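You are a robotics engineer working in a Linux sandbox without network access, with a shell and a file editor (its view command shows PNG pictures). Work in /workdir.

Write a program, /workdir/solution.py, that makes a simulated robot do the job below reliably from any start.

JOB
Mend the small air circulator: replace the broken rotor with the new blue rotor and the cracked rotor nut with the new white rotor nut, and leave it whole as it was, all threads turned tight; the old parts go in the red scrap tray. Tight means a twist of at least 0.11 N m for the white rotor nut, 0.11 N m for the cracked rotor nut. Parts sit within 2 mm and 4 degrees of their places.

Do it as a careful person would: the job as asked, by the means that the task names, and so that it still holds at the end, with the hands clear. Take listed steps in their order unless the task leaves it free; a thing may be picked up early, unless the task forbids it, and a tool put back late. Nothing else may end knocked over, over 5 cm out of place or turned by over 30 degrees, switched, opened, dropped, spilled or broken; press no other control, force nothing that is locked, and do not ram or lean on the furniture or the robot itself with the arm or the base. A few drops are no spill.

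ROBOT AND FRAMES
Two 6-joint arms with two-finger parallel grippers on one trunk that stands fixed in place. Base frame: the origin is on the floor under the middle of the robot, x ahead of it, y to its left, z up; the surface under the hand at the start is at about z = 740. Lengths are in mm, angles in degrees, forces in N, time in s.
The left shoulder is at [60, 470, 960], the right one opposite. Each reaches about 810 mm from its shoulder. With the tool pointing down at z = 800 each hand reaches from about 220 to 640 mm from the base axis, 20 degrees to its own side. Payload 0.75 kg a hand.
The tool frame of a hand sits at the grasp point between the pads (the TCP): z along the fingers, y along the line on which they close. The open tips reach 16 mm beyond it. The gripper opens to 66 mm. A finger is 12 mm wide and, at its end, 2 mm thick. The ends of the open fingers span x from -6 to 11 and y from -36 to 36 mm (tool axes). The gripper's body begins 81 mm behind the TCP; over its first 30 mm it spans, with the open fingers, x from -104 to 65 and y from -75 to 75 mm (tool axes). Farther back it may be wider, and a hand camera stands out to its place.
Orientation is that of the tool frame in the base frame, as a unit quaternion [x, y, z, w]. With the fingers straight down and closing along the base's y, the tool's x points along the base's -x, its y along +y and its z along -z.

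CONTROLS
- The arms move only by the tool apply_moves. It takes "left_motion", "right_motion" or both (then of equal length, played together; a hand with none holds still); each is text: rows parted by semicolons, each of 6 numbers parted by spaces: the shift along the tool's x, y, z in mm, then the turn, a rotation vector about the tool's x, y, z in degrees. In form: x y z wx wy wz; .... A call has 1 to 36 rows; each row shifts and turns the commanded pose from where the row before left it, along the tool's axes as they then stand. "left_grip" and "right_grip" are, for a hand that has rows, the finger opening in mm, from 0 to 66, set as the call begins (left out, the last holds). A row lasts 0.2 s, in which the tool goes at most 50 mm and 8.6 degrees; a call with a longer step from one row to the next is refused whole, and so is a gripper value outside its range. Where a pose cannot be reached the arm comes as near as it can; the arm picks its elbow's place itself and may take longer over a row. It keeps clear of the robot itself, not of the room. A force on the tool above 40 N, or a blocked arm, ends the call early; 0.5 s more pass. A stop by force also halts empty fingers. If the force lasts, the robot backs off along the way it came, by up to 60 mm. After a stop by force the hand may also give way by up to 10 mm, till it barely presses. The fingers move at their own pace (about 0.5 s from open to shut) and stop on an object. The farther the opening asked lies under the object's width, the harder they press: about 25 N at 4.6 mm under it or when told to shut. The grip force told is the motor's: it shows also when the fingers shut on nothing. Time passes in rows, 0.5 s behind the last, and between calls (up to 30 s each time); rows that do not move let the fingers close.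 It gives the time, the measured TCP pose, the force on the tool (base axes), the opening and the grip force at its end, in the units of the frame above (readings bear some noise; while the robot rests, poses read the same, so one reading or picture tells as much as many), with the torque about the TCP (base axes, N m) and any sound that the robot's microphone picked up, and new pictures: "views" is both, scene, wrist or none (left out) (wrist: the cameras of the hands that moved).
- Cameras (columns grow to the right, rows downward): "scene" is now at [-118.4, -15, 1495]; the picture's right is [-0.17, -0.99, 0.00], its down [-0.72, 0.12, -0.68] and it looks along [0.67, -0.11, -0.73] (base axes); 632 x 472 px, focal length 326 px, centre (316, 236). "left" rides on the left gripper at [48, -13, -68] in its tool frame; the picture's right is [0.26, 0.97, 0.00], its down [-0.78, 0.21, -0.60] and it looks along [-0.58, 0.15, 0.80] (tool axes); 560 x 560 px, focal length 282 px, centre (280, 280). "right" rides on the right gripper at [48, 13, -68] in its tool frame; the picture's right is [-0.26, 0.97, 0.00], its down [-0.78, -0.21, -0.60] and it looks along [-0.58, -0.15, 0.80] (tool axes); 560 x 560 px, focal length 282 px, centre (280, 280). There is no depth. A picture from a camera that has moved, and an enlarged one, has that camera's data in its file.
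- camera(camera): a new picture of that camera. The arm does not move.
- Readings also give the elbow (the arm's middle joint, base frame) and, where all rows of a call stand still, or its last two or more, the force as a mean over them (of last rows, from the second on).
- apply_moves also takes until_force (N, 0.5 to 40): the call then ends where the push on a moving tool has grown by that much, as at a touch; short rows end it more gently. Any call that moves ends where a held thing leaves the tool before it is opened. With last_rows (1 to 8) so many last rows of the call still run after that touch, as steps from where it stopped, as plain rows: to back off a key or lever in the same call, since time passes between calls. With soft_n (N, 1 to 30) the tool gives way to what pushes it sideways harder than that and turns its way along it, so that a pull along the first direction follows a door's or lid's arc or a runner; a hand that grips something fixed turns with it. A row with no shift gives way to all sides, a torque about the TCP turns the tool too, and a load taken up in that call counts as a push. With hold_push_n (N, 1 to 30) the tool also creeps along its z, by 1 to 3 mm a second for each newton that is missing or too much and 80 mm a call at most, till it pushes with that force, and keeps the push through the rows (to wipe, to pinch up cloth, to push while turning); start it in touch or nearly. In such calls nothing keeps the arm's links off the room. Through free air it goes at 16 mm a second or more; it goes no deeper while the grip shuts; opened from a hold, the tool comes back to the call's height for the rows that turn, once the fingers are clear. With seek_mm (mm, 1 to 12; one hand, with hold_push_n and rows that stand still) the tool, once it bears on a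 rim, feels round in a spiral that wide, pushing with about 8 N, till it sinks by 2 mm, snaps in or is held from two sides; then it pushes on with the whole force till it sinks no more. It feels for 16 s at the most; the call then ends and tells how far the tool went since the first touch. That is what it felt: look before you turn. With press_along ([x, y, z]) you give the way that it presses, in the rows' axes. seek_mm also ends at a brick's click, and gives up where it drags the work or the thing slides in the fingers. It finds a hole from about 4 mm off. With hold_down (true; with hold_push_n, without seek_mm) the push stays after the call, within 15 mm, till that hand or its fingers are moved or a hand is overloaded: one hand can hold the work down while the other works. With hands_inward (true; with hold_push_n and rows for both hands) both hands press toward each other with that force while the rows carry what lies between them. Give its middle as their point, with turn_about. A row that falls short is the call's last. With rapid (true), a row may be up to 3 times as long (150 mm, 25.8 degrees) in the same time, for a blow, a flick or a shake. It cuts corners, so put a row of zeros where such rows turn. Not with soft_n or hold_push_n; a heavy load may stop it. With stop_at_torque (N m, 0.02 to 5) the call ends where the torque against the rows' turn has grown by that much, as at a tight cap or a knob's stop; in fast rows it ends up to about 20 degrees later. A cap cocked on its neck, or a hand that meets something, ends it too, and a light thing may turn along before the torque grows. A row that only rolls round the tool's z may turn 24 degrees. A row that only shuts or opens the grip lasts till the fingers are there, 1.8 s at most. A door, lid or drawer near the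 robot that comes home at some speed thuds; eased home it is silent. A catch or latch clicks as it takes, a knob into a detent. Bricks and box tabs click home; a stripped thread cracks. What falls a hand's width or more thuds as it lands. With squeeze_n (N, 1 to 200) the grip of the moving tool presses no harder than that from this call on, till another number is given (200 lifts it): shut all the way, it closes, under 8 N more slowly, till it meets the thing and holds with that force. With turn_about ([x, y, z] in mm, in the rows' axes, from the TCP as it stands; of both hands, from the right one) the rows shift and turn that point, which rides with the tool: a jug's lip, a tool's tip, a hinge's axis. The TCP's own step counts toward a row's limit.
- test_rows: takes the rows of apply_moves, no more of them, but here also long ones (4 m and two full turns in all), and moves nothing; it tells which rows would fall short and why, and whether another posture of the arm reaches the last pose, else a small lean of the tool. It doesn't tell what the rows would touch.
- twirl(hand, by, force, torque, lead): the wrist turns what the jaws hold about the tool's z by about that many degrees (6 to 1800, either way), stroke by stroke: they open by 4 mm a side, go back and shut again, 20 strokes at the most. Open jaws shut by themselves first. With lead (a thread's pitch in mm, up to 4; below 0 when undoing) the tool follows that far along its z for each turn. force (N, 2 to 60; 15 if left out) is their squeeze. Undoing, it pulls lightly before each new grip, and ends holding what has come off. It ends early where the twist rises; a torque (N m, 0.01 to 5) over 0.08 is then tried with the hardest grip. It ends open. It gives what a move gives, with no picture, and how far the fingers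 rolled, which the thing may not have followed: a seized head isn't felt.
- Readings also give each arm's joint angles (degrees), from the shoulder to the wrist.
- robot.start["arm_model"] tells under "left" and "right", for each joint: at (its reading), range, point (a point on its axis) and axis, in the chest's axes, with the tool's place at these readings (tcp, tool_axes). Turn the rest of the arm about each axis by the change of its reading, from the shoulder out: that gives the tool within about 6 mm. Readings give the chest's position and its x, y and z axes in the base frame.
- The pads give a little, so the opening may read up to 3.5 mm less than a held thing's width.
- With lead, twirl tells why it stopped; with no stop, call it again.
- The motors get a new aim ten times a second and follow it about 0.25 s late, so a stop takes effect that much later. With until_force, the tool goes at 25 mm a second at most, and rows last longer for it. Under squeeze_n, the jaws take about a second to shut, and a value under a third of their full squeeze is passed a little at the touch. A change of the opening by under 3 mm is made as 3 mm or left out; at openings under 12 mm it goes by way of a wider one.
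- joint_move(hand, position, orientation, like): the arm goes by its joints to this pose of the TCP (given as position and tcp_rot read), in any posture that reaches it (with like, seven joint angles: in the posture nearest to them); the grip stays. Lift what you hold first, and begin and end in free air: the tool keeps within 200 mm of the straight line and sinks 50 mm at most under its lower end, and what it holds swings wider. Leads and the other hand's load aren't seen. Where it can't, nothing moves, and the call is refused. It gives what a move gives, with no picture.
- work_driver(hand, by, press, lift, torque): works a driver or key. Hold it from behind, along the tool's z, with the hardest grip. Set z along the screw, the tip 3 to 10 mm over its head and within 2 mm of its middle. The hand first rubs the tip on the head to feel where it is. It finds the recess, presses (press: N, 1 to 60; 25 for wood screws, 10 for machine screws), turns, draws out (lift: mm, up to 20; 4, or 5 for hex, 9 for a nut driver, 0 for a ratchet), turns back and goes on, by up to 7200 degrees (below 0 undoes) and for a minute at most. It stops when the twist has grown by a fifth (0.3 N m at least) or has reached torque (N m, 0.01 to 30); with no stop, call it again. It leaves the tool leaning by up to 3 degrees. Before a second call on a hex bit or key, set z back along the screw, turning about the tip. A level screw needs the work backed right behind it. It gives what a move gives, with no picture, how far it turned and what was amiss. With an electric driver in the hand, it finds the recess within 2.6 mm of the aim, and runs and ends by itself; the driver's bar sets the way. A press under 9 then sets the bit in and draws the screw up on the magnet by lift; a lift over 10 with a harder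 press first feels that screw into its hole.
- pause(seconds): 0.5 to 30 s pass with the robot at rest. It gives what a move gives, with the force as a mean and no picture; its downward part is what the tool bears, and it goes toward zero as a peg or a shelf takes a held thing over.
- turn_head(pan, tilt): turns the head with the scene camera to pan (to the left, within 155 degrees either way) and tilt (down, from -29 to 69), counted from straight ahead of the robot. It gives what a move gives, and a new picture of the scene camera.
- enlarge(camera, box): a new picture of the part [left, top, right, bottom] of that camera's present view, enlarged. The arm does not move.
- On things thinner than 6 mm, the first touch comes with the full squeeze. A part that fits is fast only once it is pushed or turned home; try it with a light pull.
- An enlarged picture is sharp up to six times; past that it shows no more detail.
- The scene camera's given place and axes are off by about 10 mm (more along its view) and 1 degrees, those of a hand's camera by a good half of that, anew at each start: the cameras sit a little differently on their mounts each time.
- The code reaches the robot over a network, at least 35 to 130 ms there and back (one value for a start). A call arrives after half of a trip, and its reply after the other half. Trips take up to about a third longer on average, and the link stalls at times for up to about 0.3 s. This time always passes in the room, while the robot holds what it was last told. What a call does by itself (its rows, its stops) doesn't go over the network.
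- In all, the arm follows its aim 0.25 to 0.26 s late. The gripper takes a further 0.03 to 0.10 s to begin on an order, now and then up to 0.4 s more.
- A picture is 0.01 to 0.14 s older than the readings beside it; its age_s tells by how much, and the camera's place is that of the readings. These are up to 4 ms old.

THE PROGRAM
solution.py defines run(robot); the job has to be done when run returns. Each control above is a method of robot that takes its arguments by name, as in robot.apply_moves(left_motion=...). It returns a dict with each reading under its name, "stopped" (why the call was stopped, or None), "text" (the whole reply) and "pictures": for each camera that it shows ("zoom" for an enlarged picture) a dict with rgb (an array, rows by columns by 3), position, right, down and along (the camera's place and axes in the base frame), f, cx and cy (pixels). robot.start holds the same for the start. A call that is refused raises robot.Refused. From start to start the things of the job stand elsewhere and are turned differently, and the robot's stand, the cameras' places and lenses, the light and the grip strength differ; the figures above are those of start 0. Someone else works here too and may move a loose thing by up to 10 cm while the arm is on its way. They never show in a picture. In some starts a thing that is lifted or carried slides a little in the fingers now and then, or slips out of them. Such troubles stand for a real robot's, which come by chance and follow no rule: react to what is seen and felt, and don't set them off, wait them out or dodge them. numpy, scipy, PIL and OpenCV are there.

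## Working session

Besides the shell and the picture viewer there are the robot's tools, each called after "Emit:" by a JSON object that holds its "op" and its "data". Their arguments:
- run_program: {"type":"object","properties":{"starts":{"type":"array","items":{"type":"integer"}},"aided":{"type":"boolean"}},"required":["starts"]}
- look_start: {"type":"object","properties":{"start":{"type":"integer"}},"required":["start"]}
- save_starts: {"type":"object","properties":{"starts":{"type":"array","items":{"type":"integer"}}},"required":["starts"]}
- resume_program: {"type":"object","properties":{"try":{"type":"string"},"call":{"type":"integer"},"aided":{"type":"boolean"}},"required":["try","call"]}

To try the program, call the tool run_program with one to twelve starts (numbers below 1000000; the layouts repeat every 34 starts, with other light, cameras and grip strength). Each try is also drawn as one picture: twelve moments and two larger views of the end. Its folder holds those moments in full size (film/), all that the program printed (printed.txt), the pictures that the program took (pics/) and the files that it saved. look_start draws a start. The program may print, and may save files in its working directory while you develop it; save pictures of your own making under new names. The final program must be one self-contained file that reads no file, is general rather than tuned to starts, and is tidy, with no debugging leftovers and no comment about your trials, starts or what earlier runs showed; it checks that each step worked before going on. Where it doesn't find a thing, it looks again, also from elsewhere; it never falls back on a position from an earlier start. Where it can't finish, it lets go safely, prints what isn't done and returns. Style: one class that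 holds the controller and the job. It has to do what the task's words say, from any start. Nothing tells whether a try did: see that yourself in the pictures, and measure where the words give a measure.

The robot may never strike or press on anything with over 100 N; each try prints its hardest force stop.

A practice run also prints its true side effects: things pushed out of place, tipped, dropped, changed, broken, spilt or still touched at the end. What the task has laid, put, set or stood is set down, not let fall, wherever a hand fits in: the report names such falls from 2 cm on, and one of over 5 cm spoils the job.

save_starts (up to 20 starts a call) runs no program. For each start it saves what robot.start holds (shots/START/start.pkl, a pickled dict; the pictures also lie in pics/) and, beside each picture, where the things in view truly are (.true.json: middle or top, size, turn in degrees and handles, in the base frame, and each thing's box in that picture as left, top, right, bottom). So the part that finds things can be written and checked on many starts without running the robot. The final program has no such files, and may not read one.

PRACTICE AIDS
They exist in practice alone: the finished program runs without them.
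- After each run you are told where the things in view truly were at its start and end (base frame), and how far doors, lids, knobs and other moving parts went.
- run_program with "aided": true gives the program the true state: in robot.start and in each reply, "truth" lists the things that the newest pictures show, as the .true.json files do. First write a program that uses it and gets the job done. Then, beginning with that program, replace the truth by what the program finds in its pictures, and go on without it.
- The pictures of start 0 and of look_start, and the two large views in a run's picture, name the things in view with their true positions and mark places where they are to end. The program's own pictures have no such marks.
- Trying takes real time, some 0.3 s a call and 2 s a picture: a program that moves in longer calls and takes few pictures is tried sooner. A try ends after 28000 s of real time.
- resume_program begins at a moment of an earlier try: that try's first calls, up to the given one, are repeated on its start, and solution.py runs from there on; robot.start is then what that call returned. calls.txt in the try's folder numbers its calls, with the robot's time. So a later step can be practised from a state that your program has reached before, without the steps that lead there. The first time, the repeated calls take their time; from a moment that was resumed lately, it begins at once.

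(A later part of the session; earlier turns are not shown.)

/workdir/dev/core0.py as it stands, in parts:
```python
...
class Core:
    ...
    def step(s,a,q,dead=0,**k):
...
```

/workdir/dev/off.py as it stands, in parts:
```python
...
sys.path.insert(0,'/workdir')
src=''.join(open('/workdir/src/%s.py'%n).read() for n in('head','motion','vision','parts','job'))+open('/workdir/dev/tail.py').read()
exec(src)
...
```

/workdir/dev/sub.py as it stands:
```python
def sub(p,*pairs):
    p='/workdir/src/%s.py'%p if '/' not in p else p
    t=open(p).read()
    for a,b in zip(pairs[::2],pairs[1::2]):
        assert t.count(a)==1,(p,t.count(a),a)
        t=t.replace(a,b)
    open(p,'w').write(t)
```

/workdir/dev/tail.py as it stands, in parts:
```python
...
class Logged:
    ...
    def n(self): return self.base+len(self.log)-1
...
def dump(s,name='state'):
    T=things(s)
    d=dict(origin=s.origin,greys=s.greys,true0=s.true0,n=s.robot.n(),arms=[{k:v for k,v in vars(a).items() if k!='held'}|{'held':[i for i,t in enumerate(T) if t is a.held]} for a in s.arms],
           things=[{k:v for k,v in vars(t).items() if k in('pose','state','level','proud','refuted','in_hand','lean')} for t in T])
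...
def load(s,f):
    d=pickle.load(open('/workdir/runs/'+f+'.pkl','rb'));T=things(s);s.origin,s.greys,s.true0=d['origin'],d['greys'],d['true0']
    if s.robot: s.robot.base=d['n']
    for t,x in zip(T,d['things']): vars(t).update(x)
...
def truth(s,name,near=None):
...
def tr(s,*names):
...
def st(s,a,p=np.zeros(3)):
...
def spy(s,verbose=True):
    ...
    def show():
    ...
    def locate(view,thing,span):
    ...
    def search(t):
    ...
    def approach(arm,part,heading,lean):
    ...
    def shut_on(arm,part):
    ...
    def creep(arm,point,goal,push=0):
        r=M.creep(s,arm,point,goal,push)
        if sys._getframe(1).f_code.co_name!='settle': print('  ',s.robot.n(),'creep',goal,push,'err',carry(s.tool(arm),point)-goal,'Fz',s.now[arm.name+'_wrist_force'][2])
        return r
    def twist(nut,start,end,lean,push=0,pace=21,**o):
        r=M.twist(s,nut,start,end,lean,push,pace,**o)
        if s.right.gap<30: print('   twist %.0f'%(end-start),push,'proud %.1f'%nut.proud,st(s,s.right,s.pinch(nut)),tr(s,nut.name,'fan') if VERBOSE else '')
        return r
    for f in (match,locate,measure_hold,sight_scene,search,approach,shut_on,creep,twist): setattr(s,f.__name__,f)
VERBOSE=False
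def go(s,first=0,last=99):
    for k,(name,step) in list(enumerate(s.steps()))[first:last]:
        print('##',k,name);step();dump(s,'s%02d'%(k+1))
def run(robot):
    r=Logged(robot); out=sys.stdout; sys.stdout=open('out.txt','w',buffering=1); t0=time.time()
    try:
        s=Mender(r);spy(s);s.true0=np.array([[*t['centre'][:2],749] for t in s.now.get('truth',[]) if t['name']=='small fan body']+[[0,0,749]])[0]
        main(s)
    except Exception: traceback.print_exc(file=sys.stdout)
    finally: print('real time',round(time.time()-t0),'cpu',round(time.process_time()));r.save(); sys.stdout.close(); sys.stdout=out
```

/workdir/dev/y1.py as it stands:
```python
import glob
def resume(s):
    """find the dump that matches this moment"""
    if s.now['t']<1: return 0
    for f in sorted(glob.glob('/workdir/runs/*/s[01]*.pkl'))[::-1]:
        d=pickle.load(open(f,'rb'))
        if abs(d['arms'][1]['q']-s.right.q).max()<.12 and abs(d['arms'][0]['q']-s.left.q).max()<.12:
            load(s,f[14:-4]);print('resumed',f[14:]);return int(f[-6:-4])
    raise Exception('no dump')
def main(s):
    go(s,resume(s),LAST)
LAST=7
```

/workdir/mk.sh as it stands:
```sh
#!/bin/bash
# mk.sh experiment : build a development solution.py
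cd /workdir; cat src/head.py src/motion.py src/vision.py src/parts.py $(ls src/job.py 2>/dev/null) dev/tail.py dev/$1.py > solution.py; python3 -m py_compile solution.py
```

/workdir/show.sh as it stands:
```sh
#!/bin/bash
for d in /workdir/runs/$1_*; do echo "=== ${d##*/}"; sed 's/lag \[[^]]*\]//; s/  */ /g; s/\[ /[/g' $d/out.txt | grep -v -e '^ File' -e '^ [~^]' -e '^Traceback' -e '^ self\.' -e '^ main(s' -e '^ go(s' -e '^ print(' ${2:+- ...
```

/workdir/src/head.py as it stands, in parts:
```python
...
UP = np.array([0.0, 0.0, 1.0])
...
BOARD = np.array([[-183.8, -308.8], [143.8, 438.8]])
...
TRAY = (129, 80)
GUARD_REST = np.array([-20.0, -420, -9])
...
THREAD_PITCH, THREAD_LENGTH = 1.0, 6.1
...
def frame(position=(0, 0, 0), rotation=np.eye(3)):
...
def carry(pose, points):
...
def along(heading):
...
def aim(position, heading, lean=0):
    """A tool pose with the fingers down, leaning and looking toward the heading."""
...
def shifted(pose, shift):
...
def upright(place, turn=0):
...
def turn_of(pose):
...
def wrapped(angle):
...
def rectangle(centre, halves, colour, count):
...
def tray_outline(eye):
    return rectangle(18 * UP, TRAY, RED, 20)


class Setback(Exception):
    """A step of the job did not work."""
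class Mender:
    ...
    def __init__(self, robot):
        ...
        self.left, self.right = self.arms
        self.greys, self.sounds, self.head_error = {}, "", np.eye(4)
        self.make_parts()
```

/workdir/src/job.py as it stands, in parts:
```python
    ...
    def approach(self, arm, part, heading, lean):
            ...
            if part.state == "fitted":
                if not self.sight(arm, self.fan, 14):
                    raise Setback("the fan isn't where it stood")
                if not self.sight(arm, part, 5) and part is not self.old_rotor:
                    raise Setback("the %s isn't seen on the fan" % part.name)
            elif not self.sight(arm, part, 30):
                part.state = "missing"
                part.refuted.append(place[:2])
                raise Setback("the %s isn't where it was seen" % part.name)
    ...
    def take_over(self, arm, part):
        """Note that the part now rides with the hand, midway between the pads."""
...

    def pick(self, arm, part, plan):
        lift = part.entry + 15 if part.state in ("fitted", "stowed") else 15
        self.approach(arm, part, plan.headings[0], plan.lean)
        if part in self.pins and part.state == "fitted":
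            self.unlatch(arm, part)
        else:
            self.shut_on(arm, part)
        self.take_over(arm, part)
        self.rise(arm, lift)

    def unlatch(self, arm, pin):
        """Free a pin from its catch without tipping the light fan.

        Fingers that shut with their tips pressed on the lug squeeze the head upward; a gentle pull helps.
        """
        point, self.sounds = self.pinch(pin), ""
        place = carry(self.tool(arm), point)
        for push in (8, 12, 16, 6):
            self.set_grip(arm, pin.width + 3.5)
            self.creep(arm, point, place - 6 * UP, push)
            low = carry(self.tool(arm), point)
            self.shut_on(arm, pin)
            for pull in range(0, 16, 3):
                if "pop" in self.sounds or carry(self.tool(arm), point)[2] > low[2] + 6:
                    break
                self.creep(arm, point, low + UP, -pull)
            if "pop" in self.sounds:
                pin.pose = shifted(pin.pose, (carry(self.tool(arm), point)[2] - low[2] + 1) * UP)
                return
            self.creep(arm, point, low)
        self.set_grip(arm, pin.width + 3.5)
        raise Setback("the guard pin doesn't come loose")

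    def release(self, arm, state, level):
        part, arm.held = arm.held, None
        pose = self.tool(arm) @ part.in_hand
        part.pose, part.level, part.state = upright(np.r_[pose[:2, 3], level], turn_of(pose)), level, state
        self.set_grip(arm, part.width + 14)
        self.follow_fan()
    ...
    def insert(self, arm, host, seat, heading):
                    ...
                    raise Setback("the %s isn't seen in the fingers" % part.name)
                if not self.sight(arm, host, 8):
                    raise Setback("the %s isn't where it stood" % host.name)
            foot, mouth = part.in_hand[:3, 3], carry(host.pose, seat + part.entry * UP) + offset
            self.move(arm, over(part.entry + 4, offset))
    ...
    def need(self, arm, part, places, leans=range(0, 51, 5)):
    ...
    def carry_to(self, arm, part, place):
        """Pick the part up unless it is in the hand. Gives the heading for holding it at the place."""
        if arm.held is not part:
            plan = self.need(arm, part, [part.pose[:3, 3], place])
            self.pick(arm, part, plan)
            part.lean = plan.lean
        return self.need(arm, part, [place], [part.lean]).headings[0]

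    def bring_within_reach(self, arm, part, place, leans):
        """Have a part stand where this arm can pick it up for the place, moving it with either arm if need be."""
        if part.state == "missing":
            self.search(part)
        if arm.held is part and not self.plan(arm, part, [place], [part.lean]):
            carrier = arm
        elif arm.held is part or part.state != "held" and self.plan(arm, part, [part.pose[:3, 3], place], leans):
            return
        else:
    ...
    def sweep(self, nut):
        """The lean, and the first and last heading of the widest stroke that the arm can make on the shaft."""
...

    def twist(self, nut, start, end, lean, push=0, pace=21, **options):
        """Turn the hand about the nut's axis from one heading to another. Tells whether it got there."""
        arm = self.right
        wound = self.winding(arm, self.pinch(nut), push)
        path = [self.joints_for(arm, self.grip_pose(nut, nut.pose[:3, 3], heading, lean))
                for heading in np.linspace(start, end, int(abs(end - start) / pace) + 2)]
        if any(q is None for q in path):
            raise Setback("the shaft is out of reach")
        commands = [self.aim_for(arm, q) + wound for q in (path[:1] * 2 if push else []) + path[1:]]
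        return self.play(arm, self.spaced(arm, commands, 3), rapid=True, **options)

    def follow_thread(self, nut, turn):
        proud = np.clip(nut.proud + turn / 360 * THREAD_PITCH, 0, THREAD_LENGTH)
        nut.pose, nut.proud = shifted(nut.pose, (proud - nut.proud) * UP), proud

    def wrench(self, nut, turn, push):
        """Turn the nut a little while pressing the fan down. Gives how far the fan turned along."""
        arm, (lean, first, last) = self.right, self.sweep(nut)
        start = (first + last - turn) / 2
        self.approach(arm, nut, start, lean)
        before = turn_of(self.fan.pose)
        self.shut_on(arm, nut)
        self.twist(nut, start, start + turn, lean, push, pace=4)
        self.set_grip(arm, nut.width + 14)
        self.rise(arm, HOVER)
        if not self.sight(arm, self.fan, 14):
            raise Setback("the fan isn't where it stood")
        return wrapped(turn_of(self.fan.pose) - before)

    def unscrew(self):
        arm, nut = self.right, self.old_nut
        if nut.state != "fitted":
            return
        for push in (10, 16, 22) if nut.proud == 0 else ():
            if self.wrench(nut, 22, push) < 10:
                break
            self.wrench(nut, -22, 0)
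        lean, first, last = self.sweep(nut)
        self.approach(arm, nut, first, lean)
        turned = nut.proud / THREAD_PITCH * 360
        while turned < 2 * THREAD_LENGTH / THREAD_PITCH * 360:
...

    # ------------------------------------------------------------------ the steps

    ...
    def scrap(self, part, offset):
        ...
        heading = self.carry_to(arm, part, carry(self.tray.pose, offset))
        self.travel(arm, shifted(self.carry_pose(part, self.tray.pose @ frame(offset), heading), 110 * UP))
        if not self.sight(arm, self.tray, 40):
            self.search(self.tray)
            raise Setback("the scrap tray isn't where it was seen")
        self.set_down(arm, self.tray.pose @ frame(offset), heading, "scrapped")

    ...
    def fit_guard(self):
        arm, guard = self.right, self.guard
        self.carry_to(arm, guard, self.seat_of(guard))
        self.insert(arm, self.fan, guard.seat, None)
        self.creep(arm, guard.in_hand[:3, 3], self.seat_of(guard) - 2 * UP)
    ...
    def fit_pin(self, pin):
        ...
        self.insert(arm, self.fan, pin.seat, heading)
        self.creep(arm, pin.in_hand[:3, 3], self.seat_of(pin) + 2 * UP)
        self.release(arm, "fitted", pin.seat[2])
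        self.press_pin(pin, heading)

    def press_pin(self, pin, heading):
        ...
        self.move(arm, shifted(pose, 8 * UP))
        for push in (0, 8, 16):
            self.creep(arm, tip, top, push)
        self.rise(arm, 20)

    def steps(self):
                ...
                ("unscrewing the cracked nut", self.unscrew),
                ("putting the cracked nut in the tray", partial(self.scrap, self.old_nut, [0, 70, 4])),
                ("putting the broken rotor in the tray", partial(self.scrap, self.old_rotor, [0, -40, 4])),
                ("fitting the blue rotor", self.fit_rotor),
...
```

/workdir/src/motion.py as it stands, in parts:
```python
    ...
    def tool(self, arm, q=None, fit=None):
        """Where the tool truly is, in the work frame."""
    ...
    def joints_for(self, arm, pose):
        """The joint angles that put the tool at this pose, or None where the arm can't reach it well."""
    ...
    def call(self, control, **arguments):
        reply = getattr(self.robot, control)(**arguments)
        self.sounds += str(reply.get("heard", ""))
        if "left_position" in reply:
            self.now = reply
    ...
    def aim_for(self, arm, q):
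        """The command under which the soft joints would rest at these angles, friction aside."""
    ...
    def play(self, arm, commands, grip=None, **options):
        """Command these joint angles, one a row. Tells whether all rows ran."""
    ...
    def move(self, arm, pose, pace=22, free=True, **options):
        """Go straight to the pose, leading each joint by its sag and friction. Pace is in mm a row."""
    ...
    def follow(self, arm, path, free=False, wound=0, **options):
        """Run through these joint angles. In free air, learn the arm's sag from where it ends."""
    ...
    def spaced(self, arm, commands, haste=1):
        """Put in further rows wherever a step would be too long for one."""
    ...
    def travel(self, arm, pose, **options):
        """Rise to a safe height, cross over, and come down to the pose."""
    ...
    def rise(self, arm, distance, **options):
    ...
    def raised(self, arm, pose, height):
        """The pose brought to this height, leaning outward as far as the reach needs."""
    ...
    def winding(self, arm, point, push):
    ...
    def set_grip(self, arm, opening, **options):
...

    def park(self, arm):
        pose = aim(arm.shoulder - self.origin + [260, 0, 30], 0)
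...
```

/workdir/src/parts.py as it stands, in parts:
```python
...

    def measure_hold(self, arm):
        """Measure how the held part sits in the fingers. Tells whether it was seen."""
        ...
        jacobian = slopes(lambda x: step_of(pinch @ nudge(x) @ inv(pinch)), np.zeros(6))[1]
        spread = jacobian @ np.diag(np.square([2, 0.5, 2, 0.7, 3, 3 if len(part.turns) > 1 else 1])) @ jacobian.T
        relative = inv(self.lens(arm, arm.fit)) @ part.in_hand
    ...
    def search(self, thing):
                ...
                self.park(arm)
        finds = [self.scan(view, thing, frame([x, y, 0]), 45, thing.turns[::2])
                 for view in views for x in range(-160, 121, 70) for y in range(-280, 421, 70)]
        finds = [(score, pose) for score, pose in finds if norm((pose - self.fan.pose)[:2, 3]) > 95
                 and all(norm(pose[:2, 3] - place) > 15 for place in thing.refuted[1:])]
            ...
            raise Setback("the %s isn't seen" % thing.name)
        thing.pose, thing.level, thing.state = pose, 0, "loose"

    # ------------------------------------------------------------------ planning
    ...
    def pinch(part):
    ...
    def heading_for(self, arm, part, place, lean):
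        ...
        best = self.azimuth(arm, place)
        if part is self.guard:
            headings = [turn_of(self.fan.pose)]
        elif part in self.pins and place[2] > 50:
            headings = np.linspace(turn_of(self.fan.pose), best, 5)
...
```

```bash
cd /workdir && python3 - <<'E'
exec(open('/workdir/dev/sub.py').read())
sub('head','rectangle(18 * UP, TRAY','rectangle(14 * UP, TRAY')
sub('motion','''    def park(self''','''    def relax(self, arm):
        """Stop pressing: command the pose that the arm has."""
        self.play(arm, self.spaced(arm, [self.aim_for(arm, arm.q)]))

    def park(self''')
sub('parts','3 if len(part.turns) > 1 else 1]','3 if part.radius > 20 else 1]',
'''        if part is self.guard:
            headings = [turn_of(self.fan.pose)]
''','''        if part is self.guard:
            headings = [turn_of(self.fan.pose if place[2] > 50 else part.pose)]
''',
'''    def measure_hold(self''','''    def confirm(self, arm, thing, span=14):
        if not self.sight(arm, thing, span):
            raise Setback("the %s isn't seen where it should be" % thing.name)

    def survey(self):
        """Measure the fan from above its middle, where both lugs show."""
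        arm, pose = self.right, aim(self.fan.pose[:3, 3], turn_of(self.fan.pose))
        self.park(self.left)
        self.travel(arm, self.raised(arm, pose, 175 if self.guard.state == "fitted" else 158))
        self.confirm(arm, self.fan)

    def measure_hold(self''')
t=open('/workdir/src/job.py').read()
a=t.index('    def twist(self');b=t.index('    # ------------------------------------------------------------------ the steps')
t=t[:a]+'''    def twist(self, nut, start, end, lean, push=0, pace=21, **options):
        """Turn the hand about the nut's axis from one heading to another. Tells whether it got there."""
        arm = self.right
        path = [self.joints_for(arm, self.grip_pose(nut, nut.pose[:3, 3], heading, lean))
                for heading in np.linspace(start, end, int(abs(end - start) / pace) + 2)]
        if any(q is None for q in path):
            raise Setback("the shaft is out of reach")
        path = np.array(path[:1] * (2 if push else 0) + path) + (arm.q - path[0]) * [1, 1, 1, 1, 1, 0]
        return self.follow(arm, path, wound=self.winding(arm, self.pinch(nut), push), rapid=True, **options)

    def swing_back(self, nut, start, end, lean):
        """Let go of the nut, turn the open hand back and centre it for the next stroke."""
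        arm, point = self.right, self.pinch(nut)
        self.set_grip(arm, nut.width + 14)
        self.twist(nut, start, end, lean)
        self.settle(arm, point, carry(self.grip_pose(nut, nut.pose[:3, 3], end, lean), point), 1.5, 3)

    def follow_thread(self, nut, turn):
        nut.proud = np.clip(nut.proud + turn / 360 * THREAD_PITCH, 0, THREAD_LENGTH)
        self.follow_fan()

    def wrench(self, nut, turn, push):
        """Turn the nut a little while pressing the fan down. Gives how far the fan turned along."""
        arm, (lean, first, last) = self.right, self.sweep(nut)
        start, before = (first + last - turn) / 2, turn_of(self.fan.pose)
        self.approach(arm, nut, start, lean)
        self.shut_on(arm, nut)
        self.twist(nut, start, start + turn, lean, push, pace=4)
        self.relax(arm)
        self.set_grip(arm, nut.width + 14)
        self.survey()
        return wrapped(turn_of(self.fan.pose) - before)

    def unscrew(self):
        arm, nut = self.right, self.old_nut
        if nut.state != "fitted":
            return
        self.survey()
        for push in (10, 16, 22) if nut.proud == 0 else ():
            turned = self.wrench(nut, 28, push)
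            if turned < 8:
                break
            self.wrench(nut, -turned, 0)
        lean, first, last = self.sweep(nut)
        self.approach(arm, nut, first, lean)
        turns = nut.proud / THREAD_PITCH
        while turns < 2 * THREAD_LENGTH / THREAD_PITCH:
            self.shut_on(arm, nut)
            self.twist(nut, first, last, lean)
            self.follow_thread(nut, last - first)
            turns += (last - first) / 360
            if turns > THREAD_LENGTH / THREAD_PITCH + 0.7 and self.comes_off(nut, lean):
                return
            self.swing_back(nut, last, first, lean)
        raise Setback("the cracked nut doesn't come off")

    def comes_off(self, nut, lean):
        """Lift the gripped nut a little, and keep it if the fan stays behind."""
        arm, low = self.right, self.tool(self.right)
        self.take_over(arm, nut)
        self.rise(arm, 10)
        if self.tool(arm)[2, 3] > low[2, 3] + 5 and self.sight(arm, self.fan, 4):
            nut.lean = lean
            self.rise(arm, 12)
            return True
        self.move(arm, low, free=False)
        arm.held, nut.state = None, "fitted"
        return False

    def screw_on(self):
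        arm, nut = self.right, self.new_nut
        lean, first, last = self.sweep(nut)
        self.approach(arm, nut, last, lean)
        for _ in range(int(10 * 360 / (last - first))):
            self.shut_on(arm, nut)
            push = 3 if nut.proud > THREAD_LENGTH - 1.5 else 0
            if not self.twist(nut, last, first, lean, push, 21 if nut.proud > 1.2 else 8, stop_at_torque=0.1):
                break
            self.follow_thread(nut, first - last)
            self.swing_back(nut, first, last, lean)
        self.set_grip(arm, nut.width + 14)
        self.survey()

    def tighten(self):
        for _ in range(6):
            if self.wrench(self.new_nut, -15, 4) < -3:
                return
        raise Setback("the white nut doesn't get tight")

'''+t[b:]
open('/workdir/src/job.py','w').write(t)
sub('job','''                if not self.sight(arm, self.fan, 14):
                    raise Setback("the fan isn't where it stood")
                if not self.sight(arm, part, 5) and part is not self.old_rotor:
                    raise Setback("the %s isn't seen on the fan" % part.name)
''','''                self.confirm(arm, self.fan)
                self.confirm(arm, part, 5)
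''','''                if not self.sight(arm, host, 8):
                    raise Setback("the %s isn't where it stood" % host.name)
''','''                if part is not self.guard:
                    self.confirm(arm, host, 8)
''','''        self.travel(arm, shifted(self.carry_pose(part, self.tray.pose @ frame(offset), heading), 110 * UP))
        if not self.sight(arm, self.tray, 40):
            self.search(self.tray)
            raise Setback("the scrap tray isn't where it was seen")
''','''        self.travel(arm, shifted(self.carry_pose(part, self.tray.pose @ frame(offset), heading), 130 * UP))
        if not self.locate(self.overview(), self.tray, 110):
            self.search(self.tray)
            raise Setback("the scrap tray isn't where it was seen")
''','[0, 70, 4]','[-75, 0, 4]','[0, -40, 4]','[30, 0, 4]',
'''        self.carry_to(arm, guard, self.seat_of(guard))
''','''        self.carry_to(arm, guard, self.seat_of(guard))
''',
'''        self.creep(arm, pin.in_hand[:3, 3], self.seat_of(pin) + 2 * UP)
        self.release(arm, "fitted", pin.seat[2])
        self.press_pin(pin, heading)
''','''        self.sounds = ""
        for push in (0, 4, 8):
            if "snap" not in self.sounds:
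                self.creep(arm, pin.in_hand[:3, 3], self.seat_of(pin), push)
        self.relax(arm)
        self.release(arm, "fitted", pin.seat[2])
        if "snap" not in self.sounds:
            self.press_pin(pin, heading)
''','''        for push in (0, 8, 16):
            self.creep(arm, tip, top, push)
''','''        for push in (0, 8, 12, 16, 20):
            if "snap" not in self.sounds:
                self.creep(arm, tip, top, push)
''')
sub('/workdir/dev/tail.py',"d=dict(origin=s.origin,","d=dict(head=s.head_error,origin=s.origin,","    if s.robot: s.robot.base","    s.head_error=d.get('head',np.eye(4))\n    if s.robot: s.robot.base",
"""'Fz',s.now[arm.name+'_wrist_force'][2])
""","""'Fz',s.now[arm.name+'_wrist_force'][2])
        else: errs.append(carry(s.tool(arm),point)-goal)
""","    def twist(nut,","""    errs=[]
    def settle(arm,point,goal,slack=.6,tries=10):
        errs.clear();e0=carry(s.tool(arm),point)-goal;r=M.settle(s,arm,point,goal,slack,tries)
        if slack<1: print('   settle',e0,*errs)
        return r
    def twist(nut,""","creep,twist): setattr","creep,twist,settle): setattr",
"print('   twist %.0f'%(end-start),push,'proud %.1f'%nut.proud,st(s,s.right,s.pinch(nut)),tr(s,nut.name,'fan') if VERBOSE else '')",
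"print('   tw',s.robot.n(),'%.0f'%(end-start),'p%.1f'%nut.proud,carry(s.tool(s.right),s.pinch(nut))-nut.pose[:3,3],'Mz',s.now['right_ft_torque'][2],tr(s,nut.name,'fan') if VERBOSE and 'white' in nut.name else '')")
E
sed -i 's/^LAST=.*/LAST=14;VERBOSE=True/' dev/y1.py; ./mk.sh y1
```

```text
(no output)
```

Emit:
{"op": "run_program", "data": {"starts": [0,5], "aided": true}}

```text
start 0: the program ran to its end; ended at 176 s after 102 calls; force stops 0; side effects: sf pin0 is still touched; picture: runs/040_start0/film.png
truly, at the start (base frame, mm): blue rotor middle [520.0, -61.0, 763.0], turned -90.0 degrees; front guard middle [470.0, -235.0, 864.0], turned -90.0 degrees; white rotor nut middle [326.0, -233.0, 758.0], turned 18.0 degrees; guard pin middle [470.0, -143.0, 854.0], turned -90.0 degrees; guard pin middle [470.0, -327.0, 854.0], turned -90.0 degrees; broken rotor middle [463.0, -238.0, 835.0], turned -90.0 degrees; cracked rotor nut middle [470.0, -235.0, 858.0], turned -90.0 degrees; red scrap tray top [450.0, 119.0, 753.0], turned -90.0 degrees; small fan body middle [470.0, -235.0, 804.0], turned -90.0 degrees; red scrap tray middle [450.0, 119.0, 760.0], turned -90.0 degrees; fan parts board middle [450.0, -170.0, 750.0], turned -90.0 degrees
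truly, at the end (base frame, mm): blue rotor middle [520.0, -61.0, 763.0], turned -90.0 degrees; front guard middle [468.0, -238.0, 864.0], turned -91.0 degrees; white rotor nut middle [326.0, -233.0, 758.0], turned 18.0 degrees; guard pin middle [342.0, -419.0, 849.0], turned -91.0 degrees; guard pin middle [340.0, -480.0, 762.0], turned -84.0 degrees; broken rotor middle [461.0, -241.0, 835.0], turned -88.0 degrees; red scrap tray top [450.0, 119.0, 753.0], turned -90.0 degrees; small fan body middle [468.0, -238.0, 804.0], turned -91.0 degrees; fan parts board middle [450.0, -170.0, 750.0], turned -90.0 degrees; red scrap tray middle [450.0, 119.0, 760.0], turned -90.0 degrees; small air circulator leaflet middle [754.0, -249.0, 873.0], turned -91.0 degrees

start 5: the program ran to its end; ended at 209 s after 128 calls; force stops 0; side effects: none; picture: runs/040_start5/film.png
truly, at the start (base frame, mm): blue rotor middle [520.0, 39.0, 763.0], turned -90.0 degrees; front guard middle [470.0, -135.0, 864.0], turned -90.0 degrees; white rotor nut middle [303.0, -200.0, 758.0], turned 144.0 degrees; guard pin middle [470.0, -43.0, 854.0], turned -90.0 degrees; guard pin middle [470.0, -227.0, 854.0], turned -90.0 degrees; broken rotor middle [463.0, -138.0, 835.0], turned -90.0 degrees; cracked rotor nut middle [470.0, -135.0, 858.0], turned -90.0 degrees; red scrap tray top [450.0, 219.0, 753.0], turned -90.0 degrees; small fan body middle [470.0, -135.0, 804.0], turned -90.0 degrees; red scrap tray middle [450.0, 219.0, 760.0], turned -90.0 degrees; fan parts board middle [450.0, -70.0, 750.0], turned -90.0 degrees
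truly, at the end (base frame, mm): blue rotor middle [520.0, 39.0, 763.0], turned -90.0 degrees; front guard middle [457.0, -561.0, 761.0], turned -93.0 degrees; white rotor nut middle [303.0, -200.0, 758.0], turned 144.0 degrees; guard pin middle [340.0, -320.0, 762.0], turned -61.0 degrees; broken rotor middle [463.0, -139.0, 835.0], turned -89.0 degrees; cracked rotor nut middle [471.0, -135.0, 858.0], turned -90.0 degrees; red scrap tray top [450.0, 219.0, 753.0], turned -90.0 degrees; red scrap tray middle [450.0, 219.0, 760.0], turned -90.0 degrees; small fan body middle [471.0, -135.0, 804.0], turned -90.0 degrees
```

```bash
cd /workdir && ./show.sh 040 '^ shut' 240
```

```text
=== 040_start0
## 0 finding the fan and the parts
189/0.87 188/0.81 321/0.91 97/0.92 87/1.00 65/0.63 85/1.00 128/0.98 90/1.00 199/0.85 323/0.88 78/0.76 NO67/0.42 search white rotor nut [-140. 0. 0.] y0.0 t0.0 T [-144, 2, 0] y108 t0
 search blue rotor [50. 174. 0.] y-24.0 t0.0 T [50, 174, 0] y0 t0
 search scrap tray [-20. 350. 0.] y-6.0 t0.0 T [-20, 354, 0] y0 t0
== dump s01 call 45 t 103.2
## 1 drawing the first guard pin
 45 approach right guard pin hd 0 lean 0
 48 loc fan h41 s1.00 o1 [-0.1 -0.3 -0.2] y0.2 t0.0 T [0, 0, 0] y0 t0
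 49 loc guard pin h40 s1.00 o0 [-0.1 -92.2 93.4] y0.2 t0.0 T [0, -92, 93] y0 t0
 52 creep [-0.5 -91.6 109. ] 8 err [-0.4 0.2 0.3] Fz 10.5
 54 creep [-0.9 -91.4 110.3] 0 err [0. -0.4 -1.2] Fz -2.0
 55 creep [-0.9 -91.4 110.3] -3 err [-0.7 0.1 -0.4] Fz -2.9
 56 creep [-0.9 -91.4 110.3] -6 err [0.4 0.1 -0.4] Fz -4.9
 57 creep [-0.9 -91.4 110.3] -9 err [-0.1 0.3 -0.2] Fz -5.7
 58 creep [-0.9 -91.4 110.3] -12 err [0.3 1. 1. ] Fz -7.1
 59 creep [-0.9 -91.4 110.3] -15 err [0.8 1.9 2.1] Fz -6.9
 SOUND 60 pop
 60 creep [-0.9 -91.4 109.3] 0 err [0.3 -0.7 0.8] Fz 2.7
 62 creep [-0.5 -91.6 109. ] 12 err [-0.9 -0.5 0.1] Fz 16.6
 SOUND 63 snap
 SOUND 64 pop
 68 hold guard pin h52 s0.95 o11 d [-0.8 12.7 0.1] [-2.2 0.2 2.6] [-127.3 -243.6 22.7] y-1.7 t13.0 T [-125, -244, 21] y7 t13
 69 loc pin holder h52 s0.95 o0 [-130.1 -244.9 0.2] y-0.0 t0.0 T 
 settle [0. 0.2 2.9] [-1.3 -0.2 -0.9] [0. 0.8 0.5] [-1.1 0.4 -1.1] [0.6 -0.3 0.5] [0.7 0.8 0.6] [-1.8 0.8 -1.2] [-0.2 0.9 0.2] [0.8 0.3 0.5] [-1.3 0.2 -1.2] [-0.1 0.2 0.1]
 81 creep [-130.1 -244.9 11.2] 0 err [-0.9 0.2 -0.5] Fz 8.0
 82 creep [-130.1 -244.9 7.2] 0 err [0.8 0.1 2.2] Fz 5.1
 83 hold guard pin h48 s0.86 o1 d [-0.6 2. 0.2] [0.6 0.3 -0.2] [-129.9 -244.6 9.5] y-3.0 t1.9 T [-130, -245, 9] y6 t3
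 84 creep [-130.1 -244.9 3.2] 0 err [0.8 -0.4 -0.1] Fz 1.8
== dump s02 call 86 t 151.0
## 2 drawing the second guard pin
 86 approach right guard pin hd 0 lean 0
 90 loc fan h57 s0.93 o0 [-2.2 -2.9 0.2] y-0.9 t0.1 T [-2, -3, 0] y-1 t0
 91 loc guard pin h39 s1.00 o0 [-0.2 89.2 92.9] y-0.9 t0.0 T [0, 89, 93] y-1 t0
 97 creep [0.1 91.3 108.1] 8 err [-0. -1.8 0.6] Fz 10.2
 SOUND 98 pop
 if not all(self.move(arm, stop, **options) for stop in stops):
 if not all(self.move(arm, stop, **options) for stop in stops):
 return self.follow(arm, path, free, **options)
 if not self.play(arm, self.spaced(arm, commands, 3 if options.get("rapid") else 1), **options):
 raise Setback("the %s slipped out of the fingers" % part.name)
<run_path>.Setback: the guard pin slipped out of the fingers
real time 183 cpu 8
=== 040_start5
## 0 finding the fan and the parts
216/0.94 167/0.83 288/0.90 80/0.86 76/0.99 65/0.62 67/1.00 128/1.00 86/1.00 185/0.83 335/0.91 122/0.85 NO48/0.36 search white rotor nut [-162.5 -65. 0. ] y0.0 t0.0 T [-167, -65, 0] y234 t0
 search blue rotor [50. 174. 0.] y-24.0 t0.0 T [50, 174, 0] y0 t0
 search scrap tray [-20. 350. 0.] y-6.0 t0.0 T [-20, 354, 0] y0 t0
== dump s01 call 45 t 100.9
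## 1 drawing the first guard pin
 45 approach right guard pin hd 0 lean 0
 48 loc fan h39 s1.00 o0 [0.5 -0.1 -0. ] y-0.1 t0.0 T [0, 0, 0] y0 t0
 49 loc guard pin h39 s1.00 o0 [0.4 -92.1 93.4] y-0.1 t0.0 T [0, -92, 93] y0 t0
 52 creep [0.5 -92.8 109. ] 8 err [-0.9 -0.3 0.2] Fz 11.1
 SOUND 53 pop
 58 hold guard pin h20 s0.95 o1 d [-0. -0.7 -0. ] [-0.1 0.1 1.3] [-130.4 -245.8 25.2] y17.8 t0.4 T [-130, -246, 26] y18 t0
 59 loc pin holder h44 s0.83 o0 [-130.2 -245.1 -0.2] y-0.0 t0.0 T 
 settle [0.8 0.1 1.6] [1. -0.9 0.2] [-0.2 -0.4 0.1] [-0.5 -0.5 0.1] [-0.5 -0.5 0.1] [-0.4 -0.5 0.1] [-0.4 -0.5 0.1] [-0.4 -0.5 0.1] [-0.4 -0.5 0.1] [-0.4 -0.5 0.1] [-0.4 -0.5 0.1]
 71 creep [-130.2 -245.1 10.8] 0 err [2. 0.3 0.9] Fz 3.1
 72 creep [-130.2 -245.1 6.8] 0 err [0.1 -0.4 0.4] Fz 1.2
 73 hold guard pin h21 s1.00 o0 d [-0. -0.1 -0. ] [0.2 -0. -0.5] [-130.3 -245.6 7.7] y17.7 t0.5 T [-130, -246, 7] y18 t2
 74 creep [-130.2 -245.1 2.8] 0 err [-0.3 -0.4 -0.1] Fz 1.0
== dump s02 call 76 t 139.8
## 2 drawing the second guard pin
 76 approach right guard pin hd -0 lean 10
 80 loc fan h52 s0.98 o0 [0.2 -0.3 0.2] y-0.0 t0.2 T [0, 0, 0] y0 t0
 81 loc guard pin h40 s1.00 o0 [0.4 92.2 93.1] y-0.0 t0.0 T [0, 92, 93] y0 t0
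 87 creep [0.1 91.7 108.4] 8 err [-2.7 0.5 1.1] Fz 10.0
 89 creep [-2.6 92.2 110.5] 0 err [-0.8 0.5 -0.7] Fz -2.9
 90 creep [-2.6 92.2 110.5] -3 err [-1.4 0.5 -0.8] Fz -1.3
 91 creep [-2.6 92.2 110.5] -6 err [-1.4 0.6 -0.8] Fz -4.7
 SOUND 92 pop
 92 creep [-2.6 92.2 110.5] -9 err [2.6 2. 9.4] Fz -1.3
 97 hold guard pin h44 s0.94 o4 d [0.6 4.7 -0.2] [-0.2 -0.3 1.3] [-129.6 -186.1 24.9] y28.7 t5.0 T [-129, -185, 24] y28 t6
 98 loc pin holder h55 s0.92 o0 [-129.6 -185.1 0.1] y0.0 t0.1 T 
 settle [-0.5 -0.7 0.3] [-0.5 -0.6 -0.7] [0. -0.8 0.1] [1.1 0.9 0.6] [-0.7 -0.3 0.2] [-0.3 -0.9 -0.6] [0.2 -0.7 -0.4] [0.6 -0.4 0. ] [-0.2 -0.8 -0.1] [-0.2 -0.9 -0.1] [-0.2 -0.9 -0.1]
 110 creep [-129.6 -185.1 11.1] 0 err [-0.5 -0.3 -0.3] Fz 1.5
 111 creep [-129.6 -185.1 7.1] 0 err [-0.4 0.2 0. ] Fz 2.4
 112 hold guard pin h29 s0.85 o8 d [0.1 -8.5 -0.1] [-2.4 0. 0.7] [-127.9 -183.6 7. ] y29.4 t8.1 T [-130, -185, 6] y29 t2
 113 creep [-129.6 -185.1 3.1] 0 err [1.3 1.1 1.3] Fz 3.8
== dump s03 call 115 t 185.9
## 3 lifting off the guard
 115 approach right guard hd -0 lean 0
 118 loc fan h107 s1.00 o1 [1.3 1.2 -0.5] y0.5 t0.2 T [1, 0, 0] y0 t0
 119 loc guard h39 s0.97 o0 [0.9 1.2 93.8] y0.5 t0.0 T [1, 1, 94] y0 t0
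 STOP 128 apply_moves stopped in row 6 (right hand): the held thing left the tool; the commanded pose is now the measured one
 SOUND 128 thud
 if not all(self.move(arm, stop, **options) for stop in stops):
 if not all(self.move(arm, stop, **options) for stop in stops):
 return self.follow(arm, path, free, **options)
 if not self.play(arm, self.spaced(arm, commands, 3 if options.get("rapid") else 1), **options):
 raise Setback("the %s slipped out of the fingers" % part.name)
<run_path>.Setback: the guard slipped out of the fingers
real time 191 cpu 8
```

```bash
cd /workdir && cat > dev/tl.py <<'E'
"""tl.py run first last [name]: call table"""
import pickle,sys,numpy as np
run,a,b=sys.argv[1],int(sys.argv[2]),int(sys.argv[3]);name=sys.argv[4] if len(sys.argv)>4 else None
L=pickle.load(open('/workdir/runs/%s/log.pkl'%run,'rb'))
base=int(open('/workdir/runs/%s/calls.txt'%run).read().split('\n')[-2].split()[0])-len(L)+1
for i,(n,k,r,_) in enumerate(L):
    if not a<=i+base<=b: continue
    h='left' if 'left_motion' in k else 'right'
    T=[(t['centre'],t['yaw'],t['tilt']) for t in r.get('truth',[]) if t['name']==name and 'centre' in t]
    if h+'_position' in r: print(i+base,r['t'],h[0],k.get(h+'_motion','').count(';')+1,k.get(h+'_grip',''),r[h+'_position'],r[h+'_wrist_force'],'gap',r[h+'_finger_gap'],r[h+'_finger_force'],r.get('heard',''),(r['stopped'] or '')[:50],T)
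    else: print(i+base,n,T)
E
python3 dev/tl.py 040_start5 119 130 'front guard'; python3 dev/tl.py 040_start0 96 103 'guard pin';  python3 dev/tl.py 040_start0 52 67 'guard pin' | cut -c1-140; python3 - <<'E'
import cv2,numpy as np
cv2.imwrite('/workdir/pics/m.png',np.vstack([cv2.imread('/workdir/runs/040_start%d/film.png'%k)[600:] for k in (0,5)]))
E
```

```text
119 camera [([471.0, -134.0, 864.0], -90.0, 0)]
120 195.0 r 5  [475.0, -135.4, 890.3] [2.0, -0.2, 3.1] gap 54.4 0.0   [([471.0, -134.0, 864.0], -90.0, 0)]
121 195.8 r 1  [474.4, -135.5, 888.0] [-2.0, -2.2, 0.2] gap 54.4 0.0   [([471.0, -134.0, 864.0], -90.0, 0)]
122 196.6 r 1  [473.9, -135.8, 888.3] [-3.0, -3.2, -2.3] gap 54.4 0.0   [([471.0, -134.0, 864.0], -90.0, 0)]
123 197.5 r 1  [475.2, -134.6, 889.6] [2.8, 1.2, -0.6] gap 54.4 0.1   [([471.0, -134.0, 864.0], -90.0, 0)]
124 199.0 r 1 0.0 [475.7, -134.4, 889.5] [1.9, 1.7, 0.7] gap 40.6 33.2   [([471.0, -134.0, 864.0], -89.0, 0)]
125 200.5 r 4  [475.5, -133.9, 907.0] [0.0, 0.8, -4.0] gap 40.6 32.9   [([470.0, -134.0, 882.0], -89.0, 1)]
126 201.9 r 4  [475.0, -134.5, 930.8] [0.2, -1.1, -3.3] gap 40.6 33.2   [([470.0, -134.0, 905.0], -89.0, 1)]
127 206.6 r 20  [452.5, -553.7, 937.6] [-5.1, 2.0, -1.2] gap 40.6 33.4   [([450.0, -553.0, 909.0], -89.0, 0)]
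128 208.4 r 9  [452.1, -552.8, 851.6] [1.1, -0.4, 1.3] gap 0.0 26.2 thud stopped in row 6 (right hand): the held thing left [([457.0, -561.0, 761.0], -93.0, 0)]
96 164.8 r 1 19.0 [472.7, -146.3, 873.5] [0.4, -0.6, -1.0] gap 18.8 0.0   [([470.0, -146.0, 854.0], -91.0, 0), ([340.0, -480.0, 762.0], -84.0, 0)]
97 165.6 r 1  [472.1, -146.5, 868.1] [-4.9, -4.9, 10.2] gap 19.2 1.2   [([470.0, -146.0, 854.0], -91.0, 0), ([340.0, -480.0, 762.0], -84.0, 0)]
98 166.6 r 1 0.0 [472.3, -146.5, 867.6] [-4.4, -5.2, 9.3] gap 15.0 24.7 pop  [([470.0, -145.0, 854.0], -91.0, 1), ([340.0, -480.0, 762.0], -84.0, 0)]
99 168.1 r 4  [472.1, -144.4, 891.8] [0.9, -0.6, -3.1] gap 15.0 25.0   [([470.0, -144.0, 878.0], -91.0, 1), ([340.0, -480.0, 762.0], -84.0, 0)]
100 169.9 r 6  [472.6, -142.9, 940.7] [0.7, 0.5, -3.4] gap 15.0 25.0   [([470.0, -142.0, 927.0], -91.0, 1), ([340.0, -480.0, 762.0], -84.0, 0)]
101 173.9 r 17  [343.7, -419.9, 944.5] [4.3, 1.7, 0.0] gap 15.0 25.3   [([342.0, -420.0, 931.0], -81.0, 1), ([340.0, -480.0, 762.0], -84.0, 0)]
102 176.3 r 9  [341.5, -419.6, 800.7] [0.7, 0.6, 2.1] gap 1.8 25.2   [([342.0, -419.0, 849.0], -91.0, 11), ([340.0, -480.0, 762.0], -84.0, 0)]
52 116.4 r 1  [470.8, -327.1, 868.9] [-3.0, 0.3, 10.5] gap 18.8 0.1   [([470.0, -143.0, 854.0], -90.0, 0), ([470.0, -327.0, 854.0], -90.0, 0
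53 117.4 r 1 0.0 [470.9, -327.5, 868.7] [-3.6, -0.7, 9.8] gap 15.0 24.7   [([470.0, -143.0, 854.0], -90.0, 0), ([470.0, -327.0, 855.0], -90.
54 118.2 r 1  [470.8, -327.5, 868.7] [2.3, 0.0, -2.0] gap 15.0 25.3   [([470.0, -143.0, 854.0], -90.0, 0), ([470.0, -327.0, 855.0], -90.0, 1
55 119.1 r 1  [470.2, -327.0, 869.5] [-0.8, -1.6, -2.9] gap 15.0 25.0   [([470.0, -143.0, 854.0], -90.0, 0), ([469.0, -327.0, 855.0], -90.0,
56 119.9 r 1  [471.2, -327.0, 869.5] [1.0, -0.7, -4.9] gap 15.0 25.1   [([470.0, -143.0, 854.0], -90.0, 0), ([470.0, -327.0, 855.0], -89.0, 
57 120.8 r 1  [470.7, -326.8, 869.7] [-0.8, -0.8, -5.7] gap 15.0 25.3   [([470.0, -143.0, 854.0], -90.0, 0), ([470.0, -326.0, 855.0], -89.0,
58 121.6 r 1  [471.2, -326.2, 870.9] [-0.7, -0.1, -7.1] gap 15.0 25.1   [([470.0, -142.0, 854.0], -90.0, 1), ([470.0, -326.0, 857.0], -89.0,
59 122.4 r 1  [471.7, -325.3, 872.0] [-4.0, -0.4, -6.9] gap 15.0 24.5   [([470.0, -141.0, 854.0], -90.0, 1), ([471.0, -325.0, 858.0], -89.0,
60 123.2 r 1  [471.3, -327.8, 869.7] [-3.7, -1.2, 2.7] gap 15.0 25.2 pop  [([470.0, -143.0, 854.0], -90.0, 0), ([470.0, -327.0, 855.0], -90.
61 125.0 r 1 19.0 [470.5, -327.9, 870.0] [-1.6, -0.8, -0.6] gap 19.0 0.0   [([470.0, -143.0, 854.0], -90.0, 0), ([470.0, -327.0, 855.0], -89
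62 125.8 r 1  [470.5, -327.8, 868.7] [-6.1, -2.8, 16.6] gap 18.7 0.1   [([470.0, -143.0, 854.0], -90.0, 0), ([470.0, -327.0, 855.0], -89.0, 
63 126.8 r 1 0.0 [470.9, -329.4, 868.6] [-3.7, -2.5, 17.4] gap 14.8 24.9 snap  [([470.0, -143.0, 854.0], -90.0, 0), ([470.0, -328.0, 855.0],
64 128.2 r 4  [471.2, -326.0, 892.3] [0.0, 0.2, -3.8] gap 14.8 24.4 pop  [([470.0, -146.0, 854.0], -91.0, 0), ([471.0, -325.0, 879.0], -89.0
65 130.1 r 6  [471.2, -326.0, 941.2] [0.1, 0.2, -3.3] gap 14.8 24.8   [([470.0, -146.0, 854.0], -91.0, 0), ([471.0, -325.0, 928.0], -89.0, 2
66 132.9 r 11  [341.4, -479.9, 942.4] [4.4, 1.5, 0.4] gap 14.8 24.9   [([470.0, -146.0, 854.0], -91.0, 0), ([342.0, -479.0, 929.0], -92.0, 2
67 135.3 r 9  [341.3, -478.6, 799.9] [0.5, -0.2, 2.3] gap 14.8 24.4   [([470.0, -146.0, 854.0], -91.0, 0), ([345.0, -479.0, 785.0], -83.0, 1
```

View /workdir/pics/m.png

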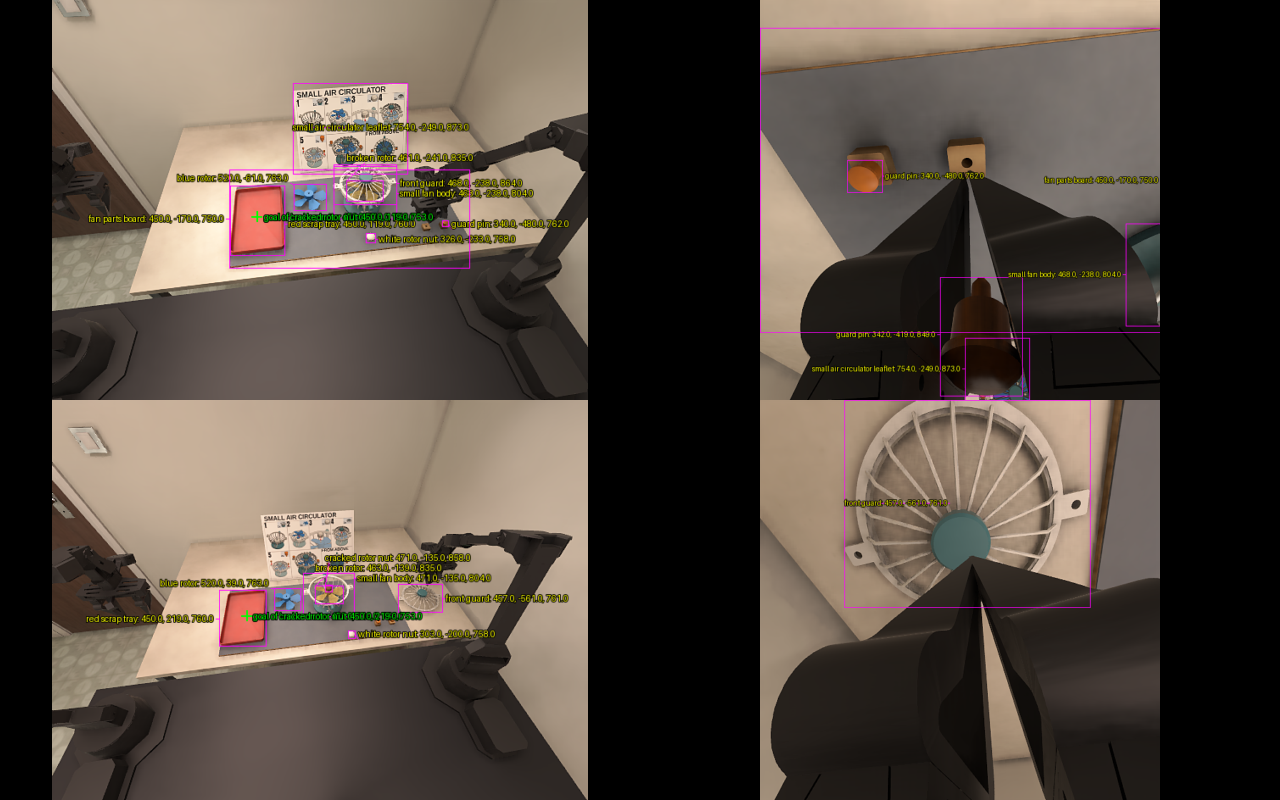

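```bash
cd /workdir && python3 - <<'E'
exec(open('/workdir/dev/sub.py').read())
sub('motion','''        self.sounds += str(reply.get("heard", ""))
''','''        self.sound = reply.get("heard") or self.sound
''','''                part.state = "missing"
''','''                part.state, part.pose = "missing", self.tool(arm) @ part.in_hand
''')
sub('head','self.greys, self.sounds, self.head_error','self.greys, self.sound, self.head_error')
t=open('/workdir/src/job.py').read()
a=t.index('    def pick(self');b=t.index('    def release(self')
t=t[:a]+'''    def pick(self, arm, part, plan):
        lift = part.entry + 15 if part.state in ("fitted", "stowed") else 15
        self.approach(arm, part, plan.headings[0], plan.lean)
        if part in self.pins and part.state == "fitted":
            self.unlatch(arm, part)
        else:
            self.shut_on(arm, part)
        self.take_over(arm, part)
        self.rise(arm, lift)

    def unlatch(self, arm, pin):
        """Free a pin from its catch without tipping the light fan, and take it by its head.

        Fingers that shut with their tips pressed on the lug squeeze the head upward; a gentle pull helps.
        """
        point = self.pinch(pin)
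        place = carry(self.grip_pose(pin, pin.pose[:3, 3], 0, pin.lean), point)
        for push in (8, 12, 16, 6, 10):
            self.sound = ""
            self.set_grip(arm, pin.width + 3.5)
            self.creep(arm, point, place - 6 * UP, push)
            low = carry(self.tool(arm), point)
            self.shut_on(arm, pin)
            for pull in range(0, 16, 3):
                if "pop" in self.sound or carry(self.tool(arm), point)[2] > low[2] + 5:
                    break
                self.creep(arm, point, low + UP, -pull)
            self.creep(arm, point, low + 2 * UP)
            self.set_grip(arm, pin.width + 3.5)
            if "pop" in self.sound:
                self.settle(arm, point, place + UP, 1.2, 4)
                self.shut_on(arm, pin)
            if "pop" in self.sound:
                pin.pose = shifted(pin.pose, UP)
                return
        raise Setback("the guard pin doesn't come loose")

'''+t[b:]
t=t.replace('self.sounds','self.sound')
t=t.replace('''            plan = self.need(arm, part, [part.pose[:3, 3], place])
            self.pick(arm, part, plan)
            part.lean = plan.lean
''','''            if part.state == "missing":
                self.search(part)
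            plan = self.need(arm, part, [part.pose[:3, 3], place])
            part.lean = plan.lean
            self.pick(arm, part, plan)
''')
t+='''

    def withdraw(self):
        """After a setback, stop pressing and bring both hands clear of the work."""
        for arm in self.arms:
            if self.tool(arm)[2, 3] < 150:
                self.relax(arm)
                if not arm.held and arm.gap > 5:
                    self.set_grip(arm, min(arm.gap + 5, 66))
                self.rise(arm, 40)

    def attempt(self, name, step):
        for _ in range(4):
            try:
                step()
                return True
            except Setback as setback:
                print("While %s: %s." % (name, setback))
                self.withdraw()
        return False
'''
open('/workdir/src/job.py','w').write(t)
sub('parts','''        finds = [self.scan(view, thing, frame([x, y, 0]), 45, thing.turns[::2])
                 for view in views for x in range(-160, 121, 70) for y in range(-280, 421, 70)]
''','''        finds = [self.scan(view, thing, upright([x, y, self.floor([x, y])], turn_of(thing.pose)), 45, thing.turns[::2])
                 for view in views for x in range(-160, 121, 70) for y in range(-490, 421, 70)]
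''','''thing.pose, thing.level, thing.state = pose, 0, "loose"
''','''thing.pose, thing.level, thing.state = pose, self.floor(pose[:2, 3]), "loose"

    @staticmethod
    def floor(place):
        """The height of the board at this place, or that of the table beside it."""
        return 0 if (BOARD[0] < place[:2]).all() and (place[:2] < BOARD[1]).all() else GUARD_REST[2]
''')
sub('/workdir/dev/tail.py',"print('##',k,name);step();dump(s,'s%02d'%(k+1))","""print('##',k,name)
        def noisy():
            try: step()
            except Setback as e:
                print('  SETBACK',s.robot.n(),[(p.name,truth(s,p.name)) for p in s.parts if p.state=='missing']);raise
        if not s.attempt(name,noisy): print('GAVE UP');return
        dump(s,'s%02d'%(k+1))
    for a in s.arms: s.park(a)""")
E
./mk.sh y1
```

```text
(no output)
```

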